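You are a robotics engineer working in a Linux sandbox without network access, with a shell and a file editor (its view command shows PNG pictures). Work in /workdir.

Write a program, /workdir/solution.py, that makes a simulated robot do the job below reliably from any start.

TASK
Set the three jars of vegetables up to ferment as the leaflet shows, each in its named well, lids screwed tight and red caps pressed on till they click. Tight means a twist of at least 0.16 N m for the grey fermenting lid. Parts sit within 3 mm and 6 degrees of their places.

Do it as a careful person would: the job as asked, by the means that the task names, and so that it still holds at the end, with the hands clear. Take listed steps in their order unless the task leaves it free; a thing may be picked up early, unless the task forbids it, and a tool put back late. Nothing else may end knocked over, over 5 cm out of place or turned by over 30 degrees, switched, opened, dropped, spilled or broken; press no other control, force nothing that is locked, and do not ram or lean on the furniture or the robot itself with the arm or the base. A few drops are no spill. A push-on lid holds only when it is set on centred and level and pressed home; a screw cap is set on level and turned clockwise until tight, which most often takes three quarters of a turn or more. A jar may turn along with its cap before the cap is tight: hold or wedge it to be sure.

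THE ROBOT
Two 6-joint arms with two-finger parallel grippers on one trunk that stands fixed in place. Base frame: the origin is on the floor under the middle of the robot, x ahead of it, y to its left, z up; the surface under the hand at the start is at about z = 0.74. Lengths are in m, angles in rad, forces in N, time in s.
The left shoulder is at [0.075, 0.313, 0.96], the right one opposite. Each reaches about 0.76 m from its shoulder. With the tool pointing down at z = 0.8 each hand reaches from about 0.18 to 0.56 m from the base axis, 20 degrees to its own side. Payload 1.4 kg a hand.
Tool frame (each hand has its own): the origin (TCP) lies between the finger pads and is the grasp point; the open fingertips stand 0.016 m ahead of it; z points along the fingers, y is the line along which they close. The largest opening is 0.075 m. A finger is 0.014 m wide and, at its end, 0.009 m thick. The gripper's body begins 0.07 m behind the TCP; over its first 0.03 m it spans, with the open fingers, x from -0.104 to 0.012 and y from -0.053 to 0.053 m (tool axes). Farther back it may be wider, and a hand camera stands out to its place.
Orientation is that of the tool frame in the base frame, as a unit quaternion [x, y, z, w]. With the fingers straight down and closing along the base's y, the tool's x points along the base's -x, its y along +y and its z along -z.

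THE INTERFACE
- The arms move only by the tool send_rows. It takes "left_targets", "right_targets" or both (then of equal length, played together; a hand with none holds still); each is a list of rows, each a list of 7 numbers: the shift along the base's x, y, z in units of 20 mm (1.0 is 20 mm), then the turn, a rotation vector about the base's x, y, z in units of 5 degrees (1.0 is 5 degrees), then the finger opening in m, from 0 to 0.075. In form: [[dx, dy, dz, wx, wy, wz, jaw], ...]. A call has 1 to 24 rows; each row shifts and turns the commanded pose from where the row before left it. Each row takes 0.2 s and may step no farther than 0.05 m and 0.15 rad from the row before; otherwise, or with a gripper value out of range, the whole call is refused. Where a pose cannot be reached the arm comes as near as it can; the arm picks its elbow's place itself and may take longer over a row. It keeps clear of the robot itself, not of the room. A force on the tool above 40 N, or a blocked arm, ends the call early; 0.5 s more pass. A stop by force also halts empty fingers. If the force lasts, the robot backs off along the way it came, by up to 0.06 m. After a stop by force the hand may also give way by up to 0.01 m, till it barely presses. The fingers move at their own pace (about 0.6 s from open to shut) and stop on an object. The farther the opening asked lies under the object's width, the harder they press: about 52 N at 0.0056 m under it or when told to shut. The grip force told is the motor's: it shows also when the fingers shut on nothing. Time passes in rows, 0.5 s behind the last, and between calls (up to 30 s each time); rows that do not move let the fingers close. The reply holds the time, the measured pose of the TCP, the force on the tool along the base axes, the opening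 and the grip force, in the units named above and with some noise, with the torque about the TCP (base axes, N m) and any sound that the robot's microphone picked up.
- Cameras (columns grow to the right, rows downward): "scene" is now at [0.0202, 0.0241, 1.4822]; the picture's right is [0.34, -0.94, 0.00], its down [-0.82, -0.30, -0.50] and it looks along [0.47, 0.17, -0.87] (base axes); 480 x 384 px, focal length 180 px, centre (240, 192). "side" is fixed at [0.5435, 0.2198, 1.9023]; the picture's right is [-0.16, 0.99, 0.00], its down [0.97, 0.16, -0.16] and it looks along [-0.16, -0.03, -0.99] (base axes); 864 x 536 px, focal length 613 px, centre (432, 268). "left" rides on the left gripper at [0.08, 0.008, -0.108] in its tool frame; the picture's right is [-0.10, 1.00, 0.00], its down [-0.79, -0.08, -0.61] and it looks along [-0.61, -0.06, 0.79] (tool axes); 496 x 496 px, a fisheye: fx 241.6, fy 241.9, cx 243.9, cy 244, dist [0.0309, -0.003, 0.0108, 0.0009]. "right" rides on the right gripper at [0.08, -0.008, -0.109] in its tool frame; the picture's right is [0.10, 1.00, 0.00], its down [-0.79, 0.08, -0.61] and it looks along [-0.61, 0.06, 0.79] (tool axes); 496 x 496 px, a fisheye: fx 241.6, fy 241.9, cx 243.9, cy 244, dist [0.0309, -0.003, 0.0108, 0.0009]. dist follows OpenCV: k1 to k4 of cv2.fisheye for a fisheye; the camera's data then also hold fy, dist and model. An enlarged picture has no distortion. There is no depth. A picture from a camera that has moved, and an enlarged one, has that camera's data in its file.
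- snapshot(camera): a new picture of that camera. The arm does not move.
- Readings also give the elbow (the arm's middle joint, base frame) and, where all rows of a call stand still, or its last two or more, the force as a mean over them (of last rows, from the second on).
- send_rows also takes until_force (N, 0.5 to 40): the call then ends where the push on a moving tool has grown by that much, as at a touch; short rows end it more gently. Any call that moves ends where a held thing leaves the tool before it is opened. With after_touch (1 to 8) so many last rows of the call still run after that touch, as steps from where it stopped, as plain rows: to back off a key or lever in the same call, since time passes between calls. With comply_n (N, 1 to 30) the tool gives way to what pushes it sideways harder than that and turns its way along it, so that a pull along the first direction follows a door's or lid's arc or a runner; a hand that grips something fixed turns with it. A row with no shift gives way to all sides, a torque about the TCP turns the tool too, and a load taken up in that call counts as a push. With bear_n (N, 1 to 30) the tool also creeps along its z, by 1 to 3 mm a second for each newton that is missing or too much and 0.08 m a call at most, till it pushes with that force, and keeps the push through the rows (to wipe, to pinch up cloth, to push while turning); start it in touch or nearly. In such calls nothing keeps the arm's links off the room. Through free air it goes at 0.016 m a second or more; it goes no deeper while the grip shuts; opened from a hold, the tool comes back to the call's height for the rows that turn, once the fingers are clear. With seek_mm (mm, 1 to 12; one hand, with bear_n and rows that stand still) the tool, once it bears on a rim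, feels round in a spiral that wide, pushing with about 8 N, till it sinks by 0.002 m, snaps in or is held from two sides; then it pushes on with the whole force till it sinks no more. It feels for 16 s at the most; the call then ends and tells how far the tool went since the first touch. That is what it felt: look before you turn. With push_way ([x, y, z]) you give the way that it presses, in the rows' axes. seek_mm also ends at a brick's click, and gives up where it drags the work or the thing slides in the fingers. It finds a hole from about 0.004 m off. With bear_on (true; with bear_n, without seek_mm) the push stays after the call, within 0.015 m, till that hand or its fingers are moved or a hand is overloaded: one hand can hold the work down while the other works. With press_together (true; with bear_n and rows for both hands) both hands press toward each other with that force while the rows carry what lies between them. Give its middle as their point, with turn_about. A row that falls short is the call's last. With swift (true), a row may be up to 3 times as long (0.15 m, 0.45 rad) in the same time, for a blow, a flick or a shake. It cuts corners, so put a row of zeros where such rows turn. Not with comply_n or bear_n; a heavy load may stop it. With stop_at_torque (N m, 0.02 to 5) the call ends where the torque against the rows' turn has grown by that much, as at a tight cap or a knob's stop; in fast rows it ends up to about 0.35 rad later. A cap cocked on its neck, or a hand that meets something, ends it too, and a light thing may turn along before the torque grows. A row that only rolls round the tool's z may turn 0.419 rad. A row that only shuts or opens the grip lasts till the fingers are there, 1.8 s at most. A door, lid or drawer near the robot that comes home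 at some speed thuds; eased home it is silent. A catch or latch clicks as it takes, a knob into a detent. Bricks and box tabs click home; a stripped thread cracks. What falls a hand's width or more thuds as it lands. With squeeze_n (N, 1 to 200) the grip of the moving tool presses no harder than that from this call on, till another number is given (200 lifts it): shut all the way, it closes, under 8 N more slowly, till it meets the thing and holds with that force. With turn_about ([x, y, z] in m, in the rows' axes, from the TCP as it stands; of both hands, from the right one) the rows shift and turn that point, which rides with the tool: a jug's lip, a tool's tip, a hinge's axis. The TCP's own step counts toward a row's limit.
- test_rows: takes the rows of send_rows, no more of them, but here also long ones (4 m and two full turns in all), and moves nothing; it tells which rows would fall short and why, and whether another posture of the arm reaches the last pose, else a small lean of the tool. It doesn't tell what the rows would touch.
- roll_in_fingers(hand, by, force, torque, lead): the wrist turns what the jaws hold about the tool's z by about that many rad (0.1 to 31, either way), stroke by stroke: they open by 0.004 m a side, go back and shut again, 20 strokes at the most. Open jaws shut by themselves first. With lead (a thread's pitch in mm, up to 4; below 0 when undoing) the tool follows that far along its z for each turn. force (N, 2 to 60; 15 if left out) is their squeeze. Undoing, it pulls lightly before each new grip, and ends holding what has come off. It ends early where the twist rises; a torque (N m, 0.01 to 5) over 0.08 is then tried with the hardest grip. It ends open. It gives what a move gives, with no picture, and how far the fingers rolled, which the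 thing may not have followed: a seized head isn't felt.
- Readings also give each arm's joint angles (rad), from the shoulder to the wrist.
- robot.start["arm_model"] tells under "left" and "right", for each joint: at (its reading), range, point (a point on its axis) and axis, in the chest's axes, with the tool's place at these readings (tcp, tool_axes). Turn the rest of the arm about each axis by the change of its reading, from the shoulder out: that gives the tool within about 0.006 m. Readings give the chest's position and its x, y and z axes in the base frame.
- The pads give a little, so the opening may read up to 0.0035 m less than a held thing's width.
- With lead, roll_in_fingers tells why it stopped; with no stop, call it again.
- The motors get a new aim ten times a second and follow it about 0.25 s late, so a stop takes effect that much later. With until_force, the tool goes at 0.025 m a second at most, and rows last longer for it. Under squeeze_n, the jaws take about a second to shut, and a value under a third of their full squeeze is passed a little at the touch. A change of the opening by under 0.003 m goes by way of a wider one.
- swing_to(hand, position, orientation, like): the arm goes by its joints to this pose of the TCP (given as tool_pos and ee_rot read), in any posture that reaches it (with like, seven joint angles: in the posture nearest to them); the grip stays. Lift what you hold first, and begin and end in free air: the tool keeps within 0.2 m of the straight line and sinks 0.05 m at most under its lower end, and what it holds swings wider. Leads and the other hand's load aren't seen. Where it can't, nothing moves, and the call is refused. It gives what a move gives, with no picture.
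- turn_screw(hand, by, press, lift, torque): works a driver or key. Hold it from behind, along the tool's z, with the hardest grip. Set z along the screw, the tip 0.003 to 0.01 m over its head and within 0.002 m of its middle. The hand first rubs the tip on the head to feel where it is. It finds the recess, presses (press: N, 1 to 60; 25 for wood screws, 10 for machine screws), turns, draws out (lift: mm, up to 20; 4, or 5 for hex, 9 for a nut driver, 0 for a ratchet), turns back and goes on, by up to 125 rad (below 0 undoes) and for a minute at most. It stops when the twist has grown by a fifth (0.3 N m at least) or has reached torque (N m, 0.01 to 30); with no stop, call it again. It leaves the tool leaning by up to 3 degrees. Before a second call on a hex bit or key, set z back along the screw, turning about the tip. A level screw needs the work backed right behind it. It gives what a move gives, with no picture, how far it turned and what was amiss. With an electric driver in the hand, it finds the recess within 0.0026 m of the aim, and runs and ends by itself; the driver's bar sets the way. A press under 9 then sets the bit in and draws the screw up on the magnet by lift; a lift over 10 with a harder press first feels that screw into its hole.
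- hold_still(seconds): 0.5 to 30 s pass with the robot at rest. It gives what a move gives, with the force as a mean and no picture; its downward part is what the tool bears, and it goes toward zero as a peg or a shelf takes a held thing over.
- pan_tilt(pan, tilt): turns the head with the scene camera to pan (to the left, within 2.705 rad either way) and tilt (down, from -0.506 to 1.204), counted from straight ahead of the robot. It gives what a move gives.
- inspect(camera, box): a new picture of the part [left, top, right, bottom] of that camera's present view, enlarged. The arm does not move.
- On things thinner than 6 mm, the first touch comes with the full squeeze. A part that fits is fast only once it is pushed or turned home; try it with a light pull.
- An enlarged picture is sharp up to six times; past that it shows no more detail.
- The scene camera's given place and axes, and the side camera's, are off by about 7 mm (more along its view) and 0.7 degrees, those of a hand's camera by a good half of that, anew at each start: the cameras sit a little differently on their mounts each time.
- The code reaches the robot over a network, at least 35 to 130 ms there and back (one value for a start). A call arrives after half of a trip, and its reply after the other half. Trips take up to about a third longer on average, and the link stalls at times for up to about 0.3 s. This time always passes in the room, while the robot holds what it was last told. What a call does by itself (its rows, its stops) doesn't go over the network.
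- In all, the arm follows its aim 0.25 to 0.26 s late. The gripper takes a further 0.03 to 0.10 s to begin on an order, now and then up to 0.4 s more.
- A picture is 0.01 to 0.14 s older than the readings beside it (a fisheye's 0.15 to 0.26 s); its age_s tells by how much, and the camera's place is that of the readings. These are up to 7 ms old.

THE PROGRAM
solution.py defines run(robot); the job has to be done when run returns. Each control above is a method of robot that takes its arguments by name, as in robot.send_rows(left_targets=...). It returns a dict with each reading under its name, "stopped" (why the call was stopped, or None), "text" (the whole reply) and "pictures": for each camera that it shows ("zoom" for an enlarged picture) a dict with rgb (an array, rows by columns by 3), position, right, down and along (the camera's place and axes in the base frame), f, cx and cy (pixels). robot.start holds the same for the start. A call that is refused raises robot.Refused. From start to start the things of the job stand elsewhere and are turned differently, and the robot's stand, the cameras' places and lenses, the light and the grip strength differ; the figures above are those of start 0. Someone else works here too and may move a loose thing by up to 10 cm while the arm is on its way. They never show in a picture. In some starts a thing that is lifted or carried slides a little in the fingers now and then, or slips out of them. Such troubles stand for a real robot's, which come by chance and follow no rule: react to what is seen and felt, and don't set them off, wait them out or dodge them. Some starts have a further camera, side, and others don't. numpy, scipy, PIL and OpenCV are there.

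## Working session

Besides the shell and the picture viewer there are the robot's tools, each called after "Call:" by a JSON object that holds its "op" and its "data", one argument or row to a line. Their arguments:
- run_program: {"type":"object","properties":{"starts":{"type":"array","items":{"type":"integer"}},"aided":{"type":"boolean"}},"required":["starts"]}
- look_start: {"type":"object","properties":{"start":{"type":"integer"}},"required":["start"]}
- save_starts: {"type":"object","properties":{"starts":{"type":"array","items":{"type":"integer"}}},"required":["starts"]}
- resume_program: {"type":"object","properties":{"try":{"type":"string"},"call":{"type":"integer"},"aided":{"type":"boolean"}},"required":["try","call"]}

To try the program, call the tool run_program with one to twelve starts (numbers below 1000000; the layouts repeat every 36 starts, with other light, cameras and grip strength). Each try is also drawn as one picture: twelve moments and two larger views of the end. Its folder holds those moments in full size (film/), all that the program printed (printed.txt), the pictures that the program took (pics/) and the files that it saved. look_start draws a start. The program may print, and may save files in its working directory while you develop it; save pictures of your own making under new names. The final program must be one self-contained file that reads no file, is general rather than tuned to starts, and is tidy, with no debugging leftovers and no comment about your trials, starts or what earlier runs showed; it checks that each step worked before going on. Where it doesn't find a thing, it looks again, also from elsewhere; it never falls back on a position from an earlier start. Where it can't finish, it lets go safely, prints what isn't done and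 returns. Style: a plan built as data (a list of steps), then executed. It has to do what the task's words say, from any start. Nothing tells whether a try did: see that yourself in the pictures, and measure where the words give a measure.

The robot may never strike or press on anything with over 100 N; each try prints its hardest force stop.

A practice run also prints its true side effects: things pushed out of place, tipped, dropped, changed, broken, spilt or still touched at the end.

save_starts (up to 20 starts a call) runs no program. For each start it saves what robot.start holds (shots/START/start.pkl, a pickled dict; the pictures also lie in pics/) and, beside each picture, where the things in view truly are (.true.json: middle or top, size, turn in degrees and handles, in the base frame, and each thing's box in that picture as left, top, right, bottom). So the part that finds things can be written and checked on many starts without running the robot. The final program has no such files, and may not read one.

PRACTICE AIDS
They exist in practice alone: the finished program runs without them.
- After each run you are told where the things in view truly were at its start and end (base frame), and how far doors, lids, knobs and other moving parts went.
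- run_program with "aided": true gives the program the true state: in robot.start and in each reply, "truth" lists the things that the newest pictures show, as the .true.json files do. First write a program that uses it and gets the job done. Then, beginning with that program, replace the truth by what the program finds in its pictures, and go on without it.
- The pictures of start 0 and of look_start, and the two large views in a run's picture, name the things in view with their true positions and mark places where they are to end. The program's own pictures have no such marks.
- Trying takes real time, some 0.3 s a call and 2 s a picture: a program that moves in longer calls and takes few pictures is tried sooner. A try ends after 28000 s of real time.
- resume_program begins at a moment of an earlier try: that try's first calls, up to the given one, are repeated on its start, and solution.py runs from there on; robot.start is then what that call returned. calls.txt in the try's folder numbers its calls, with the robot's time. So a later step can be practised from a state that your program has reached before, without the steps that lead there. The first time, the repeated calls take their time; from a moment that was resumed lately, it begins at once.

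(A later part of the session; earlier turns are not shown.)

```bash
cd /workdir/dev; cat src/20_view.py src/30_belief.py
```

```text
# ---------------------------------------------------------------------------- pictures

def sample(image, pixels):
    """An image's values at pixels (..., 2), which may lie between and outside its own."""
    flat = pixels.reshape(-1, 2).astype(np.float32)
    padded = np.pad(flat, ((0, -len(flat) % 1024 + 1024 * (len(flat) == 0)), (0, 0))).reshape(-1, 1024, 2)
    values = cv2.remap(image, padded, None, cv2.INTER_LINEAR, borderMode=cv2.BORDER_REPLICATE)
    return values.reshape((-1,) + image.shape[2:])[:len(flat)].reshape(pixels.shape[:-1] + image.shape[2:])


class View:
    """One picture with its lens; points are given in the camera's frame."""

    def __init__(self, picture):
        self.focal = np.array([picture["f"], picture.get("fy", picture["f"])], float)
        self.centre = np.array([picture["cx"], picture["cy"]], float) - 0.5
        self.fisheye = picture["dist"] if picture.get("model") == "fisheye" else None
        axes = np.array([picture["right"], picture["down"], picture["along"]], float).T
        self.told = pose(picture["position"], turn(rotvec_of(axes)))
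        self.image = cv2.GaussianBlur(np.asarray(picture["rgb"], np.float32), (0, 0), 0.7)
        self.size = np.array(self.image.shape[1::-1])
        self.open = np.zeros(self.image.shape[:2], np.uint8)
        self.open[4:-4, 4:-4] = 255
        if self.fisheye is not None:
            self.open &= cv2.circle(0 * self.open, tuple(int(c) for c in self.centre), int(1.08 * self.focal[0]), 255, -1)
        light = np.log(self.image + 6)
        self.tone = np.dstack([light[..., 0] - light[..., 1], light[..., 2] - light[..., 1], light[..., 1]])
        across, down = (cv2.Sobel(self.image, -1, *way) / 8 for way in ((1, 0), (0, 1)))
        xx, xy, yy = (across * across).sum(2), (across * down).sum(2), (down * down).sum(2)
        self.grain = max(float(np.percentile(np.sqrt(xx + yy), 25)), 0.5)
        self.lines = np.dstack([xx - yy, 2 * xy]) / (xx + yy + (3 * self.grain) ** 2)[..., None]
        self.blurred = {}

    def project(self, points):
        x, y, z = points[..., 0], points[..., 1], points[..., 2]
        if self.fisheye is None:
            scale = 1 / np.maximum(z, 1e-3)
        else:
            radius = np.sqrt(x * x + y * y) + 1e-12
            angle = np.arctan2(radius, z)
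            scale = angle * np.polyval([*self.fisheye[::-1], 1], angle * angle) / radius
        return np.stack([x * scale * self.focal[0] + self.centre[0], y * scale * self.focal[1] + self.centre[1]], -1)

    def rays(self, pixels):
        """Lines of sight of a picture without distortion."""
        flat = (pixels - self.centre) / self.focal
        return np.concatenate([flat, np.ones(flat.shape[:-1] + (1,))], -1)

    def shows(self, points):
        return (sample(self.open, self.project(points)) > 250) & (points[..., 2] > 0.02)

    def silhouette(self, corners):
        """Mask of what the hull of these corners takes up in the picture."""
        pairs = np.array(list(itertools.combinations(corners, 2)))
        points = np.linspace(pairs[:, 0], pairs[:, 1], 2 if self.fisheye is None else 7).reshape(-1, 3)
        pixels = self.project(points[points[:, 2] > 0.01]).clip(-3000, 3000).round().astype(np.int32)
        mask = np.zeros_like(self.open)
        return cv2.fillConvexPoly(mask, cv2.convexHull(pixels), 1) > 0 if len(pixels) else mask > 0

    def only(self, mask):
        """A copy that has no lines outside the mask."""
        rest = copy.copy(self)
        rest.lines, rest.blurred = self.lines * cv2.erode(mask.astype(np.uint8), np.ones((5, 5)))[..., None], {}
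        return rest

    def trace(self, frames, rows):
        """Where outline rows fall for these poses in the camera's frame: points, pixels, normals."""
        points = carry(frames, rows[:, :3])
        pixels = self.project(points)
        x, y = np.moveaxis(self.project(carry(frames, rows[:, :3] + 1e-4 * rows[:, 3:])) - pixels, -1, 0)
        length = np.sqrt(x * x + y * y) + 1e-12
        return points, pixels, np.stack([-y / length, x / length], -1)

    def flow(self, frame, points):
        """How the pixels of a frame's points move with a twist of that frame: (n, 2, 6)."""
        seen = carry(frame, points)
        pixels = self.project(seen)
        shift = np.stack([self.project(seen + 1e-6 * axis) - pixels for axis in frame[:3, :3].T], -1) / 1e-6
        return np.concatenate([shift, np.cross(points[:, None], shift)], -1)

    def support(self, pixels, normals, blur):
        """How well lines of the picture run along these points, from -1 to 1."""
        blur = round(float(blur), 1)
        if blur not in self.blurred:
            self.blurred[blur] = cv2.GaussianBlur(self.lines, (0, 0), blur)
        lines = sample(self.blurred[blur], pixels)
        x, y = normals[..., 0], normals[..., 1]
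        return lines[..., 0] * (x * x - y * y) + lines[..., 1] * 2 * x * y

    def edges(self, pixels, normals, reach):
        """Offset along each normal to the likeliest edge near by, and the trust in it."""
        steps = span(1.5 * reach + 1.5, 0.5)
        aside = normals[:, None, None, ::-1] * [-1, 1] * np.array([-1, 0, 1])[:, None]
        probes = pixels[:, None, None] + steps[:, None, None] * normals[:, None, None] + aside
        strip = sample(self.image, probes)
        slope = norm((strip[:, 2:] - strip[:, :-2]).mean(2), axis=2)
        before, here, after, steps = slope[:, :-2], slope[:, 1:-1], slope[:, 2:], steps[2:-2]
        square = (here ** 2 - 0.7 * ((strip[:, 2:-2, 2] - strip[:, 2:-2, 0]) ** 2).sum(2)).clip(0)
        merit = square ** 0.25 * np.exp(-0.5 * (steps / reach) ** 2) * (here >= before) * (here > after)
        best = np.arange(len(pixels)), merit.argmax(1)
        between = (before - after)[best] / ((before - 2 * here + after)[best] - 1e-9)
        strength = square[best] * (merit[best] > 0)
        return steps[best[1]] + 0.25 * between.clip(-1, 1), strength / (strength + (3 * self.grain) ** 2)


def fit_outline(view, frame, draw, twist, prior, reaches):
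    """Twist of a frame that lays its outline on the picture's edges.

    draw(frame) gives the outline's rows. Returns the twist, what the picture alone tells of
    it (an information matrix and vector), the share of the outline that fits, and its points.
    """
    firmness = np.linalg.inv(prior + 1e-12 * np.eye(6))
    for reach in reaches:
        moved = frame @ nudge(twist)
        rows = draw(moved)
        if len(rows) < 10:
            return twist, np.zeros((6, 6)), np.zeros(6), 0.0, rows[:, :3]
        _, pixels, normals = view.trace(moved, rows)
        offsets, trust = view.edges(pixels, normals, reach)
        slopes = np.einsum("ni,nij->nj", normals, view.flow(moved, rows[:, :3]))
        offsets = offsets + slopes @ twist
        for _ in range(4):
            misses = offsets - slopes @ twist
            weights = trust / (1 + (misses / (0.5 * reach + 0.3)) ** 2) ** 2 / (0.5 * reach + 0.3) ** 2
            information, pull = slopes.T @ (weights[:, None] * slopes), slopes.T @ (weights * offsets)
            twist = np.linalg.solve(information + firmness, pull)
    return twist, information, pull, float((trust * (abs(misses) < 1.1)).mean()), rows[:, :3]


def search_outline(view, frame, rows, prior):
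    """The twist, among those that the prior allows, whose outline the picture supports best."""
    rows = rows[::max(len(rows) // 120, 1)]
    flow = view.flow(frame, rows[:, :3]).reshape(-1, 6)
    root = np.linalg.cholesky(prior + 1e-12 * np.eye(6))
    _, pixels_per_sigma, ways = np.linalg.svd(flow @ root / np.sqrt(len(rows)), full_matrices=False)
    _, pixels, normals = view.trace(frame, rows)
    best, halves = np.zeros(4), 3.5 * pixels_per_sigma[:4]
    ways = root @ ways[:4].T / pixels_per_sigma[:4]
    while halves.max() > 2.5:
        step = 1.5
        while np.prod(2 * np.ceil(halves / step) * (halves > step) + 1) > 5000:
            step *= 1.2
        tries = best + grid(*[span(half * (half > step), step) for half in halves])
        if halves.max() > 20:
            _, moved, turned = view.trace(frame @ nudge(tries @ ways.T), rows)
        else:
            _, pixels, turned = view.trace(frame @ nudge(ways @ best), rows)
            moved = pixels + ((tries - best) @ ways.T @ flow.T).reshape(len(tries), -1, 2)
        score = view.support(moved, turned, 0.6 * step).mean(1)
        best = tries[(score * np.exp(-0.015 * ((tries / pixels_per_sigma[:4]) ** 2).sum(1))).argmax()]
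        halves = np.minimum(halves, 1.5 * step)
    return ways @ best


# ---------------------------------------------------------------------------- what is known

class Belief:
    """One Gaussian over all small unknowns: errors of arms and cameras, places of things."""

    SIZE = 320

    def __init__(self):
        self.mean, self.cov, self.used = np.zeros(self.SIZE), np.zeros((self.SIZE, self.SIZE)), 0

    def add(self, spread):
        part = slice(self.used, self.used + len(spread))
        self.used = part.stop
        self.loosen(part, spread, keep=0.0)
        return part

    def loosen(self, part, spread, keep=1.0):
        """Keeps a share of what is known of a part, and adds this spread to it."""
        self.mean[part] *= keep
        self.cov[part] *= keep
        self.cov[:, part] *= keep
        self.cov[part, part] += np.diag(np.square(spread))

    def spread(self, slopes):
        return slopes @ self.cov @ slopes.T

    def absorb(self, slopes, information, pull):
        """Takes in a measurement of slopes @ error, given as an information matrix and vector."""
        shared = self.cov @ slopes.T
        gain = shared @ np.linalg.inv(np.eye(len(pull)) + information @ slopes @ shared)
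        self.mean += gain @ pull
        self.cov -= gain @ information @ shared.T
        self.cov = (self.cov + self.cov.T) / 2

    def join(self, located, part):
        """Appends a part's small shift and turn to a (pose, slopes) pair."""
        frame, slopes = located[0] @ nudge(self.mean[part]), located[1].copy()
        slopes[:, part] += adjoint(frame)
        return frame, slopes


def fixed(frame):
    return frame, np.zeros((6, Belief.SIZE))


def shifted(located, frame):
    return located[0] @ frame, located[1]


def relative(located, base):
    """Pose of one frame in another, and the slopes of its twist in its own axes."""
    return inverse(base[0]) @ located[0], adjoint(inverse(located[0])) @ (located[1] - base[1])


def spreads(across, up, tilt, twirl=0.0):
    """Spread of a pose, from mm and degrees."""
    return np.array([across * MM, across * MM, up * MM, tilt * DEG, tilt * DEG, twirl * DEG])


class Thing:
    """Something on the table, on another thing or in a hand."""

    def __init__(self, belief, kind, colour=None):
        self.belief, self.kind, self.colour, self.shape = belief, kind, colour or kind, SHAPES[kind]
        self.part = belief.add(np.zeros(6))
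        self.parent, self.pivot, self.rest = None, np.eye(4), np.eye(4)
        self.known, self.play = False, np.zeros(6)

    def put(self, parent, seat, spread, play, pivot=None):
        """Takes it to be at seat in the parent's frame, to within spread, or play if it is disturbed.

        Both are about pivot, in that frame's axes.
        """
        self.parent, self.known, self.play = parent, True, play
        self.pivot = pose(seat[:3, 3] if pivot is None else pivot)
        self.rest = inverse(self.pivot) @ seat
        self.belief.loosen(self.part, spread, keep=0.0)

    def locate(self):
        base = self.parent.locate() if self.parent else fixed(np.eye(4))
        return shifted(self.belief.join(shifted(base, self.pivot), self.part), self.rest)

    @property
    def frame(self):
        return self.locate()[0]

    @property
    def middle(self):
        return (self.frame @ [0, 0, self.shape.height / 2, 1])[:3]

    def is_known(self):
        return self.known and (not isinstance(self.parent, Thing) or self.parent.is_known())

    def in_hand(self):
        return isinstance(self.parent, ArmModel)


class ArmModel:
    """Where a hand and its camera truly are, given the motors' readings."""

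    WANDER = spreads(1.2, 1.2, 0.25, 0.25)
    USUAL_LEVERS = np.array([0.0, 0.42, 0.26, 0.03, 0.0, 0.0])

    def __init__(self, belief, side, start):
        self.belief, self.side = belief, side
        self.offsets = belief.add(np.full(6, 0.045))
        self.flex = belief.add([0.0, 0.04, 0.06, 0.06, 0.06, 0.0])
        self.foot = belief.add(spreads(8, 8, 0.6))
        self.wander = belief.add(self.WANDER)
        self.mount = belief.add(spreads(4, 9, 0.4, 0.4))
        self.camera_in_tool = inverse(self.read_tool(start)) @ View(start["pictures"][side]).told
        self.joints = solve_joints(side, self.read_tool(start))
        self.opening = start[side + "_grip_width"]

    def read_tool(self, reply):
        axes = Rotation.from_quat(reply[self.side + "_ee_rot"]).as_matrix()
        return pose(reply[self.side + "_tool_pos"], axes)

    def follow(self, told_tool):
        """Takes a new reading; what the model leaves out changes with the way gone."""
        joints = solve_joints(self.side, told_tool)
        keep = np.exp(-norm(joints - self.joints))
        self.belief.loosen(self.wander, self.WANDER * np.sqrt(1 - keep ** 2), keep)
        self.joints = joints

    def levers(self, joints):
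        """The lever of the hand's weight about each joint, less the usual one."""
        points, axes, tool = chain(self.side, joints)
        mass = (tool @ [-0.04, 0, -0.1, 1])[..., None, :3]
        return (axes * np.cross(UP, mass - points)).sum(-1) - self.USUAL_LEVERS

    def bent(self, joints):
        return self.belief.mean[self.offsets] + self.belief.mean[self.flex] * self.levers(joints)

    def foot_error(self):
        foot = pose(ARM_FOOT[self.side])
        return shifted(self.belief.join(fixed(foot), self.foot), inverse(foot))

    def links_at(self, joints):
        """True joint points and tool pose for these readings."""
        foot = self.foot_error()[0]
        points, _, tool = chain(self.side, joints + self.bent(joints))
        return carry(foot, points), foot @ tool @ nudge(self.belief.mean[self.wander])

    def joints_for(self, tool):
        """Readings at which the tool truly has this pose."""
        plain = inverse(self.foot_error()[0]) @ tool @ inverse(nudge(self.belief.mean[self.wander]))
        true = solve_joints(self.side, plain)
        joints = true - self.bent(true - self.bent(true - self.belief.mean[self.offsets]))
        joints[..., 2] = np.where(true[..., 2] < FOREARM_BEND + 0.1, 0.0, joints[..., 2])
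        return joints

    def locate(self, joints=None):
        joints = self.joints if joints is None else joints
        foot, slopes = self.foot_error()
        points, axes, tool = chain(self.side, joints + self.bent(joints))
        slopes[:, self.offsets] = adjoint(foot) @ np.c_[np.cross(points, axes), axes].T
        slopes[:, self.flex] = slopes[:, self.offsets] * self.levers(joints)
        return self.belief.join((foot @ tool, slopes), self.wander)

    def locate_camera(self):
        return self.belief.join(shifted(self.locate(), self.camera_in_tool), self.mount)

    @property
    def frame(self):
        return self.locate()[0]
```

```bash
cd /workdir/dev; cat src/40_sight.py
```

```text
# ---------------------------------------------------------------------------- seeing

class Look:
    """A picture, the way to locate its camera, and the colour that the table has in it."""

    def __init__(self, view, locate, table_tone):
        self.view, self.locate, self.table_tone, self.colours = view, locate, table_tone, {}

    def local(self, points):
        return carry(inverse(self.locate()[0]), points)

    def likeness(self, colour, points):
        """How much the picture has this colour at these points of the room, from 0 to 1."""
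        if colour not in self.colours:
            vivid = norm(COLOURS[colour][:2])
            leeway = [0.07 + 0.17 * vivid, 0.07 + 0.17 * vivid, 0.24 + 0.3 * min(vivid, 0.6)]
            apart = (self.view.tone - self.table_tone - COLOURS[colour]) / leeway
            self.colours[colour] = np.exp(-0.5 * (apart ** 2).sum(-1)).astype(np.float32)
        return sample(self.colours[colour], self.view.project(self.local(points)))


@dataclass
class Fit:
    twist: np.ndarray
    information: np.ndarray
    pull: np.ndarray
    share: float
    points: np.ndarray


class Sight:
    """Finds the things with the head's and the hands' cameras and keeps track of them."""

    FURNITURE = ("leaflet", "stand", "rack")
    PARTS = ("jar", "cap", "float", "weight", "lid", "airlock")

    def __init__(self, robot, belief, arms):
        self.robot, self.belief, self.arms = robot, belief, arms
        self.head = belief.add(spreads(7, 14, 0.7, 0.7))
        self.lens = {name: View(robot.start["pictures"][name]) for name in ("scene", *arms)}
        self.tones, self.table, self.aimed, self.mirages = {}, None, set(), []
        self.things = [Thing(belief, kind) for kind in self.FURNITURE]
        self.things += [Thing(belief, kind, name) for kind in ("well", "jar") for name in VEGETABLES]
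        self.things += [Thing(belief, kind) for kind in self.PARTS[1:] for _ in VEGETABLES]

    def all(self, kind):
        return [thing for thing in self.things if thing.kind == kind]

    def one(self, kind, colour=None):
        return next(thing for thing in self.all(kind) if colour in (None, thing.colour))

    def placed(self):
        """The things whose place is known, with their poses."""
        return [(thing, thing.frame) for thing in self.things if thing.is_known()]

    def inside_table(self, points):
        """How far points lie inside the table's edges."""
        sides = unit(np.roll(self.table, -1, 0) - self.table)
        offsets = points[..., None, :2] - self.table
        return (sides[:, 0] * offsets[..., 1] - sides[:, 1] * offsets[..., 0]).min(-1)

    def table_points(self, step, margin=0.0):
        low, high = self.table.min(0), self.table.max(0)
        points = grid(np.arange(low[0], high[0], step), np.arange(low[1], high[1], step), [TABLE_Z])
        return points[self.inside_table(points) > margin]

    # ---- taking pictures

    def take(self, camera, box=None):
        if box is None:
            view = View(self.robot.snapshot(camera=camera)["pictures"][camera])
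            self.lens[camera] = view
        else:
            view = View(self.robot.inspect(camera=camera, box=[float(edge) for edge in box])["pictures"]["zoom"])
        if camera == "scene":
            look = Look(view, lambda: self.belief.join(fixed(view.told), self.head), None)
        else:
            arm = self.arms[camera]
            arm.follow(view.told @ inverse(arm.camera_in_tool))
            look = Look(view, arm.locate_camera, None)
        if self.table is None:
            self.table = self.find_table(look)
        points = look.local(self.table_points(0.012))
        tones = sample(view.tone, view.project(points))[view.shows(points)]
        tones = tones[(tones[:, 1] - tones[:, 0] > 0.1) & (tones[:, 2] > 4.0)]
        if len(tones) > 40:
            blue = tones[:, 1] - tones[:, 0]
            self.tones[camera] = np.median(tones[blue > 0.75 * np.percentile(blue, 80)], 0)
        look.table_tone = self.tones.get(camera, self.tones.get("scene"))
        return look

    def box_round(self, camera, points, least):
        """A box of the camera's shape round these points of its frame, at least that many pixels high."""
        lens = self.lens[camera]
        pixels = lens.project(points)
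        shape = lens.size / lens.size[1]
        half = shape * min(max((np.ptp(pixels, axis=0) / shape).max(), least), 0.75 * lens.size[1]) / 2
        middle = np.clip((pixels.min(0) + pixels.max(0)) / 2, half, lens.size - half)
        return np.r_[middle - half, middle + half]

    @staticmethod
    def find_table(look):
        """Corners of the table, the large blue patch, counter-clockwise."""
        tone = cv2.GaussianBlur(look.view.tone, (0, 0), 1.0)
        blue = np.where(tone[..., 2] > np.percentile(tone[..., 2], 35), tone[..., 1] - tone[..., 0], -1)
        patch = (blue > np.percentile(blue, 97) - 0.12).astype(np.uint8)
        patch = cv2.morphologyEx(cv2.morphologyEx(patch, cv2.MORPH_OPEN, np.ones((3, 3))), cv2.MORPH_CLOSE, np.ones((7, 7)))
        _, labels, stats, _ = cv2.connectedComponentsWithStats(patch)
        if len(stats) < 2:
            raise Trouble("the table is not in view")
        camera = look.locate()[0]
        rays = look.view.rays(np.argwhere(labels == 1 + stats[1:, cv2.CC_STAT_AREA].argmax())[:, ::-1]) @ camera[:3, :3].T
        points = camera[:2, 3] + rays[:, :2] * (TABLE_Z - camera[2, 3]) / rays[:, 2:]
        corners = cv2.boxPoints(cv2.minAreaRect(points.astype(np.float32))).astype(float)
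        return corners[np.argsort(np.arctan2(*(corners - corners.mean(0)).T[::-1]))]

    # ---- measuring things that are roughly known

    def unhidden(self, look, points, others):
        """Which of these points of the room the picture shows, given the other things."""
        camera = look.locate()[0]
        shown = look.view.shows(carry(inverse(camera), points))
        middle, eye = points.mean(0), camera[:3, 3]
        reach, way = norm(points - middle, axis=1).max() + 0.11, unit(eye - middle)
        for other, frame in others:
            if other.shape.prism or norm(np.cross(frame[:3, 3] - middle, way)) < reach:
                local = carry(inverse(frame), np.r_[points, [eye]])
                shown &= ~hidden_by(other.shape, local[:-1], local[-1])
        return shown

    def visible_outline(self, look, shape, frame, others):
        """The rows of a shape's outline that show with it at this pose, and their share of all."""
        eye = (inverse(frame) @ look.locate()[0])[:3, 3]
        rows = outline(shape, eye, 2.5 * norm(eye) / look.view.focal[0])
        shown = self.unhidden(look, carry(frame, rows[:, :3]), others)
        return rows[shown], shown.mean()

    def fit(self, look, thing, frame, prior, others):
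        """Fits a thing's outline, starting from this pose in the room."""
        camera = look.locate()[0]
        seen = inverse(camera) @ frame
        rows = self.visible_outline(look, thing.shape, frame, others)[0]
        twist = search_outline(look.view, seen, rows, prior) if len(rows) >= 10 else np.zeros(6)
        fit = Fit(*fit_outline(look.view, seen, lambda at: self.visible_outline(look, thing.shape, camera @ at, others)[0],
                               twist, prior, (2.0, 1.3, 1.0)))
        if thing.shape.dye:
            points = carry(frame @ nudge(fit.twist), np.array(thing.shape.dye) * MM)
            likeness = look.likeness(thing.colour, points)[self.unhidden(look, points, others)]
            if len(likeness) > 3:
                fit.share *= min(0.4 + 2 * likeness.mean(), 1.0)
        return fit

    def absorb(self, look, seen, slopes, fit, doubt=1.0):
        """Takes a fit in, no firmer than the outline's model deserves."""
        points = carry(seen, fit.points)
        middle, size = points.mean(0), norm(points.std(0))
        blur = doubt * np.hypot(0.3 * norm(middle) / look.view.focal[0], 0.12 * MM)
        floor = np.diag([blur ** 2] * 3 + [(1.5 * blur / size) ** 2] * 3)
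        floor[:3, :3] += np.outer(middle, middle) * (0.7 * blur / size) ** 2
        about = adjoint(inverse(seen) @ pose(middle))
        damping = np.linalg.inv(np.eye(6) + fit.information @ about @ floor @ about.T)
        self.belief.absorb(slopes, damping @ fit.information, damping @ fit.pull)

    def measure(self, look, thing, placed):
        """Whether a thing is where it is thought to be, or close by; None if the picture cannot tell."""
        others = [entry for entry in placed if entry[0] is not thing]
        frame = thing.frame
        seen, slopes = relative(thing.locate(), look.locate())
        rows, showing = self.visible_outline(look, thing.shape, frame, others)
        if len(rows) < 16 or (showing < 0.3 and not thing.shape.prism):
            return None
        fit = self.fit(look, thing, frame, self.belief.spread(slopes), others)
        if fit.share < 0.7 and showing > 0.5:
            play = slopes[:, thing.part] * thing.play
            wider = self.fit(look, thing, frame, self.belief.spread(slopes) + play @ play.T, others)
            if wider.share > max(fit.share + 0.15, 0.6):
                self.belief.loosen(thing.part, thing.play)
                fit = wider
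        if fit.share < 0.45:
            return False if showing > 0.7 and len(rows) > 30 else None
        self.absorb(look, seen, slopes, fit, (1.0 if fit.share > 0.65 else 3.0) * (5 if thing.kind in ("rack", "leaflet") else 1))
        return True

    def register(self, look, placed):
        """Lays the outlines of all things on the picture at once, where the camera's place is too vague."""
        world, middles = [np.zeros((0, 6))], []
        for thing, frame in placed:
            if thing.kind not in ("rack", "leaflet") and not thing.in_hand():
                rows = self.visible_outline(look, thing.shape, frame, [entry for entry in placed if entry[0] is not thing])[0]
                world.append(np.c_[carry(frame, rows[:, :3]), rows[:, 3:] @ frame[:3, :3].T])
                middles += [(len(rows) * (thing.kind != "stand"), thing)]
        world = np.concatenate(world)
        if len(world) < 60:
            return
        frame, moves = max(middles, key=lambda entry: entry[0])[1].locate()
        moves = np.r_[(adjoint(pose(-frame[:3, 3])) @ moves)[:3], 0 * moves[3:]]
        seen, slopes = relative((np.eye(4), moves), look.locate())
        prior, flow = self.belief.spread(slopes), look.view.flow(seen, world[::10, :3])
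        if np.einsum("nij,jk,nik->", flow, prior, flow) / len(flow) < 6 ** 2:
            return
        twist = search_outline(look.view, seen, world, prior)
        fit = Fit(*fit_outline(look.view, seen, lambda at: world[look.view.shows(carry(at, world[:, :3]))],
                               twist, prior, (4.0, 3.0, 2.0, 1.5)))
        if fit.share > 0.3:
            self.absorb(look, seen, slopes, fit, 5.0)

    def observe(self, look, things):
        """Measures these things in one picture; tells of each whether it is there."""
        self.register(look, self.placed())
        verdicts = {}
        for thing in things:
            if thing.is_known():
                verdicts[thing] = self.measure(look, thing, self.placed())
        return verdicts

    # ---- finding things anew

    def scan(self, look, thing, places, stance):
        """The best of these places for a thing in one stance: a list of (score, pose)."""
        shape, camera = thing.shape, look.locate()[0]
        places = places[look.view.shows(look.local(places + (stance @ [0, 0, shape.height / 2, 1])[:3]))]
        colour = np.ones(len(places))
        if shape.dye:
            dye = carry(stance, np.array(shape.dye) * MM)
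            for some in (dye[::len(dye) // 3], dye):
                colour = look.likeness(thing.colour, places[:, None] + some).mean(1) if len(places) else colour
                places, colour = places[colour > 0.2], colour[colour > 0.2]
        if not len(places):
            return []
        best = np.argsort(-colour)[:400 if shape.prism else None]
        places, colour = places[best], colour[best]
        frames = pose(places) @ stance
        eyes = (inverse(frames) @ camera)[:, :3, 3]
        facing, usual = np.arctan2(eyes[:, 1], eyes[:, 0]), np.median(eyes, 0)
        turned = frames @ spin((facing - np.arctan2(usual[1], usual[0])) * (not shape.prism))
        rows = outline(shape, usual, 2 * MM)
        points, pixels, normals = look.view.trace(inverse(camera) @ turned, rows[::max(len(rows) // 60, 1)])
        shown = look.view.shows(points)
        blur = max((2.4 if shape.prism else 1.6) * MM * look.view.focal[0] / norm(usual), 1.0)
        score = (look.view.support(pixels, normals, blur) * shown).sum(1) / np.maximum(shown.sum(1), 0.8 * shown.shape[1])
        score *= np.minimum(0.3 + 1.4 * colour, 1)
        found = []
        while score.max() > 0.15 and len(found) < 6:
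            found.append((score.max(), frames[score.argmax()]))
            score[norm(places - places[score.argmax()], axis=1) < (0.05 if shape.prism else 0.012)] = 0
        return found

    def discover(self, looks, rests, wanted, trials):
        """Looks for these like things, by trials of (places, stance), and takes the best fits for them."""
        shape, placed, fits = wanted[0].shape, self.placed(), []
        finds = [(score, look, frame) for look, rest in zip(looks, rests) for trial in trials
                 for score, frame in self.scan(rest, wanted[0], *trial)]
        for score, look, frame in sorted(finds, key=lambda find: -find[0]):
            rivals = sum(norm((fit[2] - frame) @ [0, 0, shape.height / 2, 1]) < 0.03 for fit in fits)
            if len(fits) < 8 * len(wanted) and rivals < 5 and self.is_vacant(shape, frame, placed):
                about = adjoint(pose(axes=frame[:3, :3].T)) * self.table_spread(shape, frame, 4, 3)
                fit = self.fit(look, wanted[0], frame, about @ about.T, placed)
                showing = self.visible_outline(look, shape, frame, placed)[1]
                fits.append((fit.share * min(showing + 0.35, 1.0) * min(0.6 + 1.2 * score, 1.0), look, frame @ nudge(fit.twist)))
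        waiting = list(wanted)
        for merit, look, frame in sorted(fits, key=lambda fit: -fit[0]):
            if waiting and merit > (0.45 if shape.dye else 0.55) and self.is_vacant(shape, frame, self.placed()):
                self.lay(waiting[-1], frame, 25)
                self.adopt(look, waiting.pop())

    @staticmethod
    def table_spread(shape, frame, across, twirl):
        """Spread of something that rests on the table; upright round things have no turn to speak of."""
        return spreads(across, 0.3, 0.2, twirl if shape.prism or lean(frame) > 1 else 0.0)

    def lay(self, thing, frame, across):
        """Takes a thing to rest on the table, to within so many mm."""
        thing.put(None, frame, self.table_spread(thing.shape, frame, across, 5), self.table_spread(thing.shape, frame, 10, 6))

    def adopt(self, look, thing):
        """Ties a thing that was just found to the picture that it was found in."""
        seen, slopes = relative(thing.locate(), look.locate())
        play = slopes[:, thing.part] * thing.play / 8
        others = [entry for entry in self.placed() if entry[0] is not thing]
        self.absorb(look, seen, slopes, self.fit(look, thing, thing.frame, play @ play.T + 1e-8 * np.eye(6), others))

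    @staticmethod
    def is_vacant(shape, frame, placed):
        """Whether a shape at this pose would leave the known things their room."""
        core = [(0, 0, shape.height / 2 / MM)] + [point for radius, bottom, top in shape.bodies
                                                  for point in ring(0.7 * radius, (bottom + top) / 2, 6)]
        core = carry(frame, np.array(core) * MM)
        return all(shape_distance(other.shape, carry(inverse(at), core)).min() > 0 for other, at in placed)

    def missing(self, kind):
        """Groups of like things of a kind whose place is not known."""
        lost = [thing for thing in self.all(kind) if not thing.known]
        return [[thing for thing in lost if thing.colour == colour] for colour in dict.fromkeys(t.colour for t in lost)]

    def unexplained(self, look):
        """A picture with only those lines left that lie on the table and belong to no known thing."""
        free = look.view.silhouette(look.local(np.c_[self.table, np.full(4, TABLE_Z)]))
        for thing, frame in self.placed():
            if thing.kind != "well":
                free &= ~look.view.silhouette(look.local(carry(frame, hull_of(thing.shape))))
        return Look(look.view.only(free), look.locate, look.table_tone)

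    def promising(self, looks, thing, places, height):
        """The places over which a picture shows the thing's colour or, for a clear one, edges unaccounted for."""
        points, keep = places + height * UP, np.zeros(len(places), bool)
        for look in looks:
            local = look.local(points)
            if thing.shape.dye:
                aside = thing.shape.bodies[0][0] * 0.7 * MM * np.array(ring(1, 0, 3))
                likely = look.likeness(thing.colour, points[:, None] + aside).mean(1) > 0.15
            else:
                blur = 7 * MM * look.view.focal[0] / np.median(local[:, 2].clip(0.1))
                likely = sample(cv2.GaussianBlur(norm(look.view.lines, axis=2), (0, 0), blur), look.view.project(local)) > 0.17
            keep |= likely & look.view.shows(local)
        for kind, place in self.mirages:
            keep &= (kind != thing.kind) | (norm(places[:, :2] - place[:2], axis=1) > 0.02)
        return places[keep]

    def search(self, looks, kinds, near=None):
        """Finds what is missing of these kinds, standing or fallen over, in these pictures."""
        for wanted in [group for kind in kinds for group in self.missing(kind)]:
            thing, shape = wanted[0], wanted[0].shape
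            rests = looks if shape.dye else [self.unexplained(look) for look in looks]
            places = self.table_points(0.008 if shape.prism else 0.0035)
            if near is not None:
                places = places[norm(places[:, :2] - near[:2], axis=1) < 0.15]
            if shape.prism:
                trials = [(places, stance) for stance in spin(span(0.7 if thing.kind == "leaflet" else np.pi / 2, 0.05))]
            else:
                height = shape.dye[0][2] * MM if shape.dye else 0.65 * shape.height
                trials = [(self.promising(rests, thing, places, height), np.eye(4))]
            if thing.kind in ("airlock", "float"):
                radius = shape.bodies[-1][0] * MM
                lying = pose([-shape.height / 2, 0, radius], turn([0, np.pi / 2, 0]))
                places = self.promising(rests, thing, places[::2], radius)
                trials += [(places, stance) for stance in spin(np.arange(12 if shape.dye else 24) * np.pi / 12) @ lying]
            self.discover(looks, rests, wanted, trials)

    def name_wells(self, looks):
        """Gives each well of the stand the vegetable whose colour its floor has."""
        stand = self.one("stand")
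        seats = pose([[0, step * WELL_PITCH, WELL_FLOOR] for step in (-1, 0, 1)])
        floors = carry(stand.frame @ seats, np.array(ring(8, 0)) * MM)
        likeness = np.max([[(look.likeness(name, floors) * look.view.shows(look.local(floors))).mean(1)
                            for name in VEGETABLES] for look in looks], 0)
        order = max(itertools.permutations(range(3)), key=lambda order: likeness[range(3), order].sum())
        if np.sort(likeness[range(3), order])[1] < 0.15:
            raise Trouble("the wells' colours are not to be seen")
        for name, index in zip(VEGETABLES, order):
            self.one("well", name).put(stand, seats[index], spreads(0.15, 0.1, 0.1), np.zeros(6))

    def survey(self):
        """Checks all things with the head's camera and looks for the missing; the arms must be aside."""
        camera = self.take("scene").locate()[0]
        stand = self.one("stand")
        before = stand.frame

        def zoom(corners, height=0.08):
            corners = np.concatenate([np.c_[corners, np.full(len(corners), TABLE_Z + up)] for up in (0, height)])
            return self.take("scene", self.box_round("scene", carry(inverse(camera), corners), 70))

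        whole = zoom(self.table, 0.1)
        for thing, there in self.observe(whole, [self.one(kind) for kind in self.FURNITURE]).items():
            thing.known = there is not False
        self.search([whole], self.FURNITURE)
        if not stand.known:
            raise Trouble("the stand is not to be seen")
        if (stand.frame.T @ before)[0, 0] < 0:
            stand.rest = stand.rest @ spin(np.pi)
        sides = sorted((self.table[1] - self.table[0], self.table[3] - self.table[0]), key=norm)
        sides = np.array(sides) / [[2], [3]]
        looks = [zoom(self.table[0] + (cell + grid([-0.06, 1.06], [-0.06, 1.06])) @ sides) for cell in grid(range(2), range(3))]
        if not self.one("well").known:
            self.name_wells(looks)
        verdicts = [self.observe(look, self.things) for look in looks]
        for thing in self.things:
            said = [verdict.get(thing) for verdict in verdicts]
            if thing.parent is None and not thing.shape.prism and False in said and True not in said:
                thing.known = False
        self.search(looks, self.PARTS)

    # ---- the hands' cameras

    def hand_look(self, side, box=None):
        """A picture of a hand's camera in which the gripper itself is left out."""
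        arm = self.arms[side]
        if side not in self.aimed:
            self.aim_camera(arm)
        look = self.take(side, box)
        tool = relative(arm.locate(), look.locate())[0]
        for corners in (on_finger(FINGER_HULL, arm.opening, 1), on_finger(FINGER_HULL, arm.opening, -1), np.array(PALM_HULL) * MM):
            look.view.open[look.view.silhouette(carry(tool, corners))] = 0
        return look

    def aim_camera(self, arm):
        """Learns from the open fingertips how a hand's camera sits on its mount."""
        rows = finger_outline(arm.opening)
        look = self.take(arm.side, self.box_round(arm.side, carry(inverse(arm.camera_in_tool), rows[:, :3]), 200))
        seen, slopes = relative(arm.locate(), look.locate())
        prior = self.belief.spread(slopes)
        twist = search_outline(look.view, seen, rows, prior)
        fit = Fit(*fit_outline(look.view, seen, lambda at: rows, twist, prior, (4.0, 3.0, 2.0, 1.3, 1.0)))
        if fit.share > 0.7:
            self.absorb(look, seen, slopes, fit)
            self.aimed.add(arm.side)

    def glance(self, side):
        """Measures all that a hand's whole picture shows; gives the picture and the verdicts."""
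        look = self.hand_look(side)
        eye = look.locate()[0][:3, 3]
        near = [thing for thing, frame in self.placed()
                if thing.kind not in ("rack", "leaflet") and norm(frame[:3, 3] - eye) < 0.5]
        return look, self.observe(look, sorted(near, key=lambda thing: (thing.kind == "airlock", norm(thing.middle - eye))))

    def peer(self, side, things, context=()):
        """Measures these things in an enlarged picture of a hand's camera."""
        camera = self.arms[side].locate_camera()[0]
        points = np.concatenate([carry(thing.frame, outline(thing.shape, (inverse(thing.frame) @ camera)[:3, 3], 0.004)[:, :3])
                                 for thing in things])
        points = (points[:, None] + 0.01 * np.r_[np.eye(3), -np.eye(3)]).reshape(-1, 3)
        look = self.hand_look(side, self.box_round(side, carry(inverse(camera), points), 120))
        return self.observe(look, [*context, *things])
```

```bash
cd /workdir/dev; cat src/50_arm.py src/60_planner.py
```

```text
# ---------------------------------------------------------------------------- moving

WIDE_OPEN = 0.075


class Arm(ArmModel):
    """Drives one arm, leading each joint by as much as its friction holds it back."""

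    FRICTION = np.array([0.07, 0.2, 0.08, 0.45, 0.5, 0.45]) * DEG

    def __init__(self, robot, belief, side):
        super().__init__(belief, side, robot.start)
        self.robot, self.reply = robot, robot.start
        self.aim = self.read_tool(robot.start)
        self.sag, self.sense = np.zeros(6), np.zeros(6)
        self.jaw, self.held = WIDE_OPEN, None
        self.aim_lost = self.parked = False

    def send(self, aims, **options):
        """Sends the commanded pose through these poses; gives the reason if it was stopped."""
        for first in range(0, len(aims), 24):
            poses = np.concatenate([[self.aim], aims[first:first + 24]])
            turns = rotvec_of(poses[1:, :3, :3] @ np.swapaxes(poses[:-1, :3, :3], 1, 2))
            rows = np.c_[np.diff(poses[:, :3, 3], axis=0) / 0.02, turns / (5 * DEG), np.full(len(turns), self.jaw)]
            self.reply = self.robot.send_rows(**{self.side + "_targets": rows.tolist()}, **options)
            self.aim, self.opening = poses[-1], self.reply[self.side + "_grip_width"]
            self.follow(self.read_tool(self.reply))
            if self.reply["stopped"]:
                self.aim, self.aim_lost = chain(self.side, self.joints + self.sag)[2], True
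                return self.reply["stopped"]
        return None

    def grip(self, jaw, **options):
        self.jaw = float(jaw)
        self.send([self.aim], **options)

    def paced(self, corners, pace):
        """Joints row by row along these corners, starting and ending gently."""
        corners = np.array([self.joints, *corners])
        fine = np.concatenate([np.linspace(a, b, 12, endpoint=False) for a, b in zip(corners, corners[1:])] + [corners[-1:]])
        shifts = norm(np.diff(chain(self.side, fine)[2][:, :3, 3], axis=0), axis=1)
        rows = np.r_[0, np.cumsum(np.maximum(shifts / pace, abs(np.diff(fine, axis=0)).sum(1) / min(5 * pace, 0.13)))]
        count = int(np.ceil(rows[-1] + 1.5))
        weights = np.minimum(np.minimum(0.45 * np.arange(1, count + 1), 0.25 * np.arange(count, 0, -1) ** 1.3), 1.0)
        while weights.sum() < rows[-1]:
            weights = np.insert(weights, len(weights) // 2, 1.0)
        marks = np.cumsum(weights) / weights.sum() * rows[-1]
        return np.stack([np.interp(marks, rows, column) for column in fine.T], 1)

    def drive(self, path, free=True, **options):
        """Plays joints row by row; in free air, what is left over corrects the later commands."""
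        resting, command, commands = self.joints, solve_joints(self.side, self.aim), []
        for joints in path:
            ahead = joints - resting
            moves = (abs(ahead) > 0.25 * self.FRICTION) | (ahead * self.sense > 1e-5)
            self.sense = np.where(moves, np.sign(ahead), self.sense)
            resting = np.where(moves, joints, resting)
            command = np.where(moves, joints + self.sag + self.FRICTION * self.sense, command)
            commands.append(command)
        moved = resting != self.joints
        stopped = self.send(chain(self.side, np.array(commands + [command]))[2], **options)
        self.parked = False
        if free and not stopped:
            if self.aim_lost:
                self.aim = chain(self.side, self.joints + self.sag + self.FRICTION * self.sense)[2]
                self.aim_lost = False
            else:
                self.sag += 0.7 * moved * (resting - self.joints).clip(-0.02, 0.02)
        return stopped

    def travel(self, corners, pace=0.04):
        stopped = self.drive(self.paced(corners, pace))
        if stopped:
            raise Trouble(f"the {self.side} arm was stopped on its way: {stopped}")

    def line_to(self, tool):
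        """Joints along the straight way to a true tool pose."""
        here = self.frame
        shares = np.linspace(0, 1, 5)[1:, None]
        axes = turn(shares * rotvec_of(tool[:3, :3] @ here[:3, :3].T)) @ here[:3, :3]
        corners = self.joints_for(pose(here[:3, 3] + shares * (tool - here)[:3, 3], axes))
        if joint_room(corners).min() < -0.08:
            raise Trouble(f"the {self.side} arm does not reach")
        return corners

    def glide(self, tool, pace=0.012, free=True, **options):
        """Moves straight to a true tool pose; gives the reason if it was stopped."""
        return self.drive(self.paced(self.line_to(tool), pace), free, **options)

    def shift(self, way, point, free=True):
        """Shifts a point of the tool a little with the stiff joints alone; the wrist stays put."""
        points, axes, tool = chain(self.side, self.joints + self.bent(self.joints))
        slopes = np.cross(axes[:3], carry(tool, point) - points[:3])
        step = np.linalg.solve(slopes @ slopes.T + 0.03 ** 2 * np.eye(3), slopes @ way)
        return self.drive([self.joints + np.r_[step, 0, 0, 0]], free)

    def settle(self, tool, point, within=0.4 * MM):
        """Corrects until a point of the tool is where this pose would have it; gives what is left."""
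        if norm(rotvec_of(tool[:3, :3] @ self.frame[:3, :3].T)) > 1.2 * DEG:
            self.glide(tool)
        for _ in range(4):
            miss = carry(tool, point) - carry(self.frame, point)
            if norm(miss * [1, 1, 0.6]) < within:
                break
            self.shift(miss, point)
        return norm(carry(tool, point) - carry(self.frame, point))

    def doubt(self, joints, thing):
        """How far off the tool may be at these joints, against a thing."""
        return np.sqrt(np.trace(self.belief.spread(relative(self.locate(joints), thing.locate())[1][:3])))


# ---------------------------------------------------------------------------- planning

GRASP_POINT = np.array([0.0, 0.0, 0.011])
# Balls (x, y, z, radius) in mm that fill out a finger, and the rest of the hand with its camera.
FINGER_BALLS = ((3, 3.5, 12.5, 3.5), (-3, 3.5, 12.5, 3.5), (2.5, 4, 3, 4), (-6, 4, 3, 4), (-14, 4, 3, 4), (2, 4.5, -9, 4.5),
                (-11, 4.5, -9, 4.5), (-24, 4.5, -9, 4.5), (0, 7, -22, 7), (-19, 7, -22, 7), (-39, 6, -22, 6), (-3, 10, -36, 10),
                (-25, 10, -36, 10), (-47, 9, -36, 9), (-68, 7, -36, 7), (-7, 15, -52, 15), (-35, 15, -52, 15),
                (-64, 14, -54, 14), (-93, 12, -56, 12))
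HAND_BALLS = (*((x, y, -74, 18) for x in (-88, -60, -32, -5) for y in (-38, -13, 13, 38)), (-44, 0, -110, 31), (-44, 0, -140, 31),
              (-44, 0, -175, 36), (5, 0, -122, 14), (30, 0, -122, 12), (55, 0, -122, 12), (83, 0, -123, 18))


@dataclass(frozen=True)
class Part:
    """How one kind of part is held and where it goes; heights are in the frame of what it goes onto."""
    onto: str
    width: float       # between the fingers
    grasp: float       # height of the grasp point on the part
    mouth: float       # where its foot first meets what it goes onto
    release: float     # where its foot is when it is let go
    seat: float        # where its foot ends up
    leeway: float      # how freely the hand may lean while it fits the part

    @property
    def opening(self):
        return min(self.width + 0.02, WIDE_OPEN)


PARTS = {
    "jar": Part("well", 0.0573, 0.074, 0.0177, 0.0, 0.0, 40 * DEG),
    "weight": Part("jar", 0.0137, 0.025, 0.105, 0.079, 0.072, 20 * DEG),
    "lid": Part("jar", 0.0594, 0.009, 0.105, 0.095, 0.092, 15 * DEG),
    "airlock": Part("lid", 0.0338, 0.054, 0.028, 0.010, 0.010, 18 * DEG),
    "float": Part("airlock", 0.021, 0.026, 0.068, 0.051, 0.023, 40 * DEG),
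    "cap": Part("airlock", 0.0408, 0.0085, 0.068, 0.060, 0.060, 20 * DEG),
}
TILTS = np.arange(-60, 81, 5) * DEG
BEST_TILT = 14 * DEG


def held_at(kind, heading, tilt):
    """The tool's pose in the frame of a part that it holds."""
    return pose([0, 0, PARTS[kind].grasp], pointing(heading, tilt)) @ pose(-GRASP_POINT)


def hover_height(thing):
    """How far over its grasp the open hand is clear of a thing."""
    return max(thing.shape.height - PARTS[thing.kind].grasp, 0.016) + 0.024


@dataclass
class Move:
    """One carrying of a part: by which arm, held how, and to which spot of the table, if not home."""
    cost: float
    arm: Arm
    thing: Thing
    grasp: np.ndarray
    spot: np.ndarray = None


class Planner:
    """Chooses grasps and ways that reach and keep clear of all that is known."""

    FAR = 0.06

    def __init__(self, sight):
        self.sight = sight

    def obstacles(self, *but):
        return [(thing.shape, frame) for thing, frame in self.sight.placed()
                if thing not in but and thing.kind != "well" and not thing.in_hand()]

    def gaps(self, arm, joints, opening, obstacles, load=None):
        """The least room round hand, arm and load at each of these joints."""
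        links, tool = arm.links_at(joints)
        fingers, hand = np.array(FINGER_BALLS), np.array(HAND_BALLS) * MM
        load = np.zeros((0, 3)) if load is None else load
        centres = np.r_[on_finger(fingers[:, :3], opening, 1), on_finger(fingers[:, :3], opening, -1), hand[:, :3], load]
        motor = links[:, 4] + 0.06 * chain(arm.side, joints)[1][:, 4]
        forearm = np.linspace(links[:, 3], links[:, 2], 7, axis=1)
        centres = np.concatenate([carry(tool, centres), motor[:, None], forearm], 1)
        radii = np.r_[np.tile(fingers[:, 3] * MM, 2), hand[:, 3], np.zeros(len(load)), np.full(8, 0.037)]
        at_tips = np.r_[np.tile(fingers[:, 2] > 0, 2), np.zeros(len(radii) - 2 * len(fingers))]
        far_edge = self.sight.table[np.argsort(self.sight.table[:, 0])[2:]]
        wall = np.interp(centres[..., 1], *far_edge[np.argsort(far_edge[:, 1])].T[::-1]) + 0.01 - centres[..., 0]
        room = (np.minimum(centres[..., 2] - TABLE_Z + 0.008 * at_tips, wall) - radii).clip(None, self.FAR)
        for shape, frame in obstacles:
            hull = carry(frame, hull_of(shape))
            low, high = hull.min(0) - self.FAR, hull.max(0) + self.FAR
            near = (centres[..., 2] < high[2]) & (abs(centres[..., 0] - (low[0] + high[0]) / 2) < (high[0] - low[0]) / 2) \
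                & (abs(centres[..., 1] - (low[1] + high[1]) / 2) < (high[1] - low[1]) / 2)
            distance = shape_distance(shape, carry(inverse(frame), centres[near])) - radii[np.nonzero(near)[1]]
            room[near] = np.minimum(room[near], distance)
        return room.min(1)

    def costs(self, arm, tools, heights, opening, obstacles):
        """What it costs to have the tool at these poses and these heights over them; inf where it can't."""
        joints = arm.joints_for(raised(tools[..., None, :, :], heights))
        room = joint_room(joints).min(-1)
        cost = 6 * (0.15 - room).clip(0) + 0.12 * abs(joints[..., 0, 4:]).sum(-1)
        cost[room < 0] = np.inf
        able = np.isfinite(cost)
        if able.any():
            gap = self.gaps(arm, joints[able].reshape(-1, 6), opening, obstacles).reshape(-1, len(heights)).min(1)
            cost[able] += np.where(gap > 1.5 * MM, 1.5 * (1 - gap / 0.012).clip(0) ** 2, np.inf)
        return cost

    def headings(self, arm, frame):
        """Headings round a part, in its frame, from which the fingers close level."""
        if lean(frame) > 1:
            return np.arctan2(frame[2, 1], frame[2, 0]) + np.array([0, np.pi])
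        away = frame[:3, :3].T @ (frame[:3, 3] - ARM_FOOT[arm.side])
        return np.arctan2(away[1], away[0]) + np.radians([0, 7, -7, *range(15, 136, 15), *range(-15, -136, -15)])

    def grasps(self, arm, thing, frame, tilts=TILTS):
        """For each tilt, the cost and the grasp that are best to take a thing from this pose or leave it there."""
        grasps = held_at(thing.kind, self.headings(arm, frame)[None], tilts[:, None])
        heights = np.linspace(0, hover_height(thing), 3)
        cost = self.costs(arm, frame @ grasps, heights, PARTS[thing.kind].opening, self.obstacles(thing))
        best = np.arange(len(tilts)), cost.argmin(1)
        return cost[best] + ((tilts - BEST_TILT) / (70 * DEG)) ** 2, grasps[best]

    def fittings(self, arm, thing, base, tilts=TILTS):
        """For each tilt, the cost and the grasp that are best to fit a part onto its base."""
        part = PARTS[thing.kind]
        grasps = held_at(thing.kind, self.headings(arm, base.frame)[None], tilts[:, None])
        low = max(part.release, part.mouth - part.grasp + 0.014)
        heights = np.array([low, (low + part.mouth) / 2 + 0.012, part.mouth + 0.025])
        cost = self.costs(arm, base.frame @ grasps, heights, min(part.width + 0.012, WIDE_OPEN), self.obstacles(thing))
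        best = np.arange(len(tilts)), cost.argmin(1)
        return cost[best] + ((tilts - BEST_TILT) / part.leeway) ** 2, grasps[best]

    def free_spots(self, thing, taker, giver):
        """Free spots of the table, those first that both arms reach most easily."""
        spots = self.sight.table_points(0.015, 0.05)
        room = np.min([shape_distance(shape, carry(inverse(frame), spots + 0.01 * UP))
                       for shape, frame in self.obstacles(thing)], 0) - thing.shape.bodies[-1][0] * MM
        reach = [norm((spots - ARM_FOOT[arm.side])[:, :2], axis=1) for arm in (taker, giver)]
        cost = 25 * (0.07 - room).clip(0) + 6 * (abs(reach[0] - 0.41) - 0.07).clip(0) + 3 * (reach[1] - 0.5).clip(0)
        chosen = []
        for index in np.argsort(cost):
            if room[index] > 0.022 and len(chosen) < 8 and all(norm(spots[index] - spot) > 0.05 for spot in chosen):
                chosen.append(spots[index])
        return chosen

    def best_move(self, things, base):
        """The easiest next move toward having one of these like things on the base."""
        arms = list(self.sight.arms.values())
        fits = {arm: self.fittings(arm, things[0], base)[0] for arm in arms}
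        taker = min(arms, key=lambda arm: fits[arm].min())
        moves, picks = [], {}
        for thing, arm in itertools.product(things, arms):
            cost, grasps = picks[thing, arm] = self.grasps(arm, thing, thing.frame)
            best = (cost + fits[arm]).argmin()
            moves.append(Move(cost[best] + fits[arm][best], arm, thing, grasps[best]))
        detour = 1.0 + 0.6 * (things[0].kind == "airlock")
        for (thing, arm), (cost, grasps) in sorted(picks.items(), key=lambda pick: pick[1][0].min()):
            if cost.min() + detour + fits[taker].min() < min(move.cost for move in moves):
                for spot in self.free_spots(thing, taker, arm):
                    onward = (self.grasps(taker, thing, pose(spot))[0] + fits[taker]).min()
                    there = cost + self.grasps(arm, thing, pose(spot))[0]
                    moves.append(Move(there.min() + detour + onward, arm, thing, grasps[there.argmin()], spot))
        return min(moves, key=lambda move: move.cost)

    def route(self, arm, goal):
        """Corners of a way to these joints that keeps clear, rising and drawing in as needed."""
        obstacles, load = self.obstacles(), None
        if arm.held:
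            load = carry(inverse(arm.frame) @ arm.held.frame, hull_of(arm.held.shape))
        ends = np.array([arm.joints, goal])
        end_gaps = self.gaps(arm, ends, arm.opening, obstacles, load)
        end_tools = arm.links_at(ends)[1]
        wanted = 0.022 + (0.0 if arm.side in self.sight.aimed else 0.03)

        def lack(start, end):
            joints = np.linspace(start, end, int(abs(end - start).max() / 0.035) + 3)
            tools = arm.links_at(joints)[1]
            gone = norm(tools[:, None, :3, 3] - end_tools[:, :3, 3], axis=2)
            need = np.minimum((end_gaps - 0.002 + 0.2 * gone).min(1), wanted)
            spill = 0.0
            if arm.held and arm.held.kind == "jar":
                spill = 0.1 * (lean(tools @ inverse(arm.frame) @ arm.held.frame).max() - 0.2)
            return max((need - self.gaps(arm, joints, arm.opening, obstacles, load)).max(), spill, 0.0)

        def lifts(end, tool):
            inward = unit((ARM_FOOT[arm.side] - tool[:3, 3]) * [1, 1, 0])
            steps = grid([0.03, 0.06, 0.1, 0.14, 0.19], [0, 0.05, 0.1, 0.17]) @ np.array([UP, inward])
            joints = arm.joints_for(pose(steps) @ tool)
            able = joint_room(joints) > 0.02
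            return [(0.0, 0.0, end)] + [(lack(end, lift), norm(step), lift) for lift, step in zip(joints[able], steps[able])]

        pairs = itertools.product(*(lifts(end, tool) for end, tool in zip(ends, end_tools)))
        best = np.inf, None
        for up, down in sorted(pairs, key=lambda pair: 50 * max(pair[0][0], pair[1][0]) + pair[0][1] + pair[1][1]):
            if max(up[0], down[0]) < best[0]:
                best = min(best, (max(up[0], down[0], lack(up[2], down[2])), [up[2], down[2], goal]), key=lambda way: way[0])
            if best[0] < 0.001:
                break
        if best[0] > 0.016:
            raise Trouble(f"the {arm.side} arm finds no clear way")
        return best[1]
```

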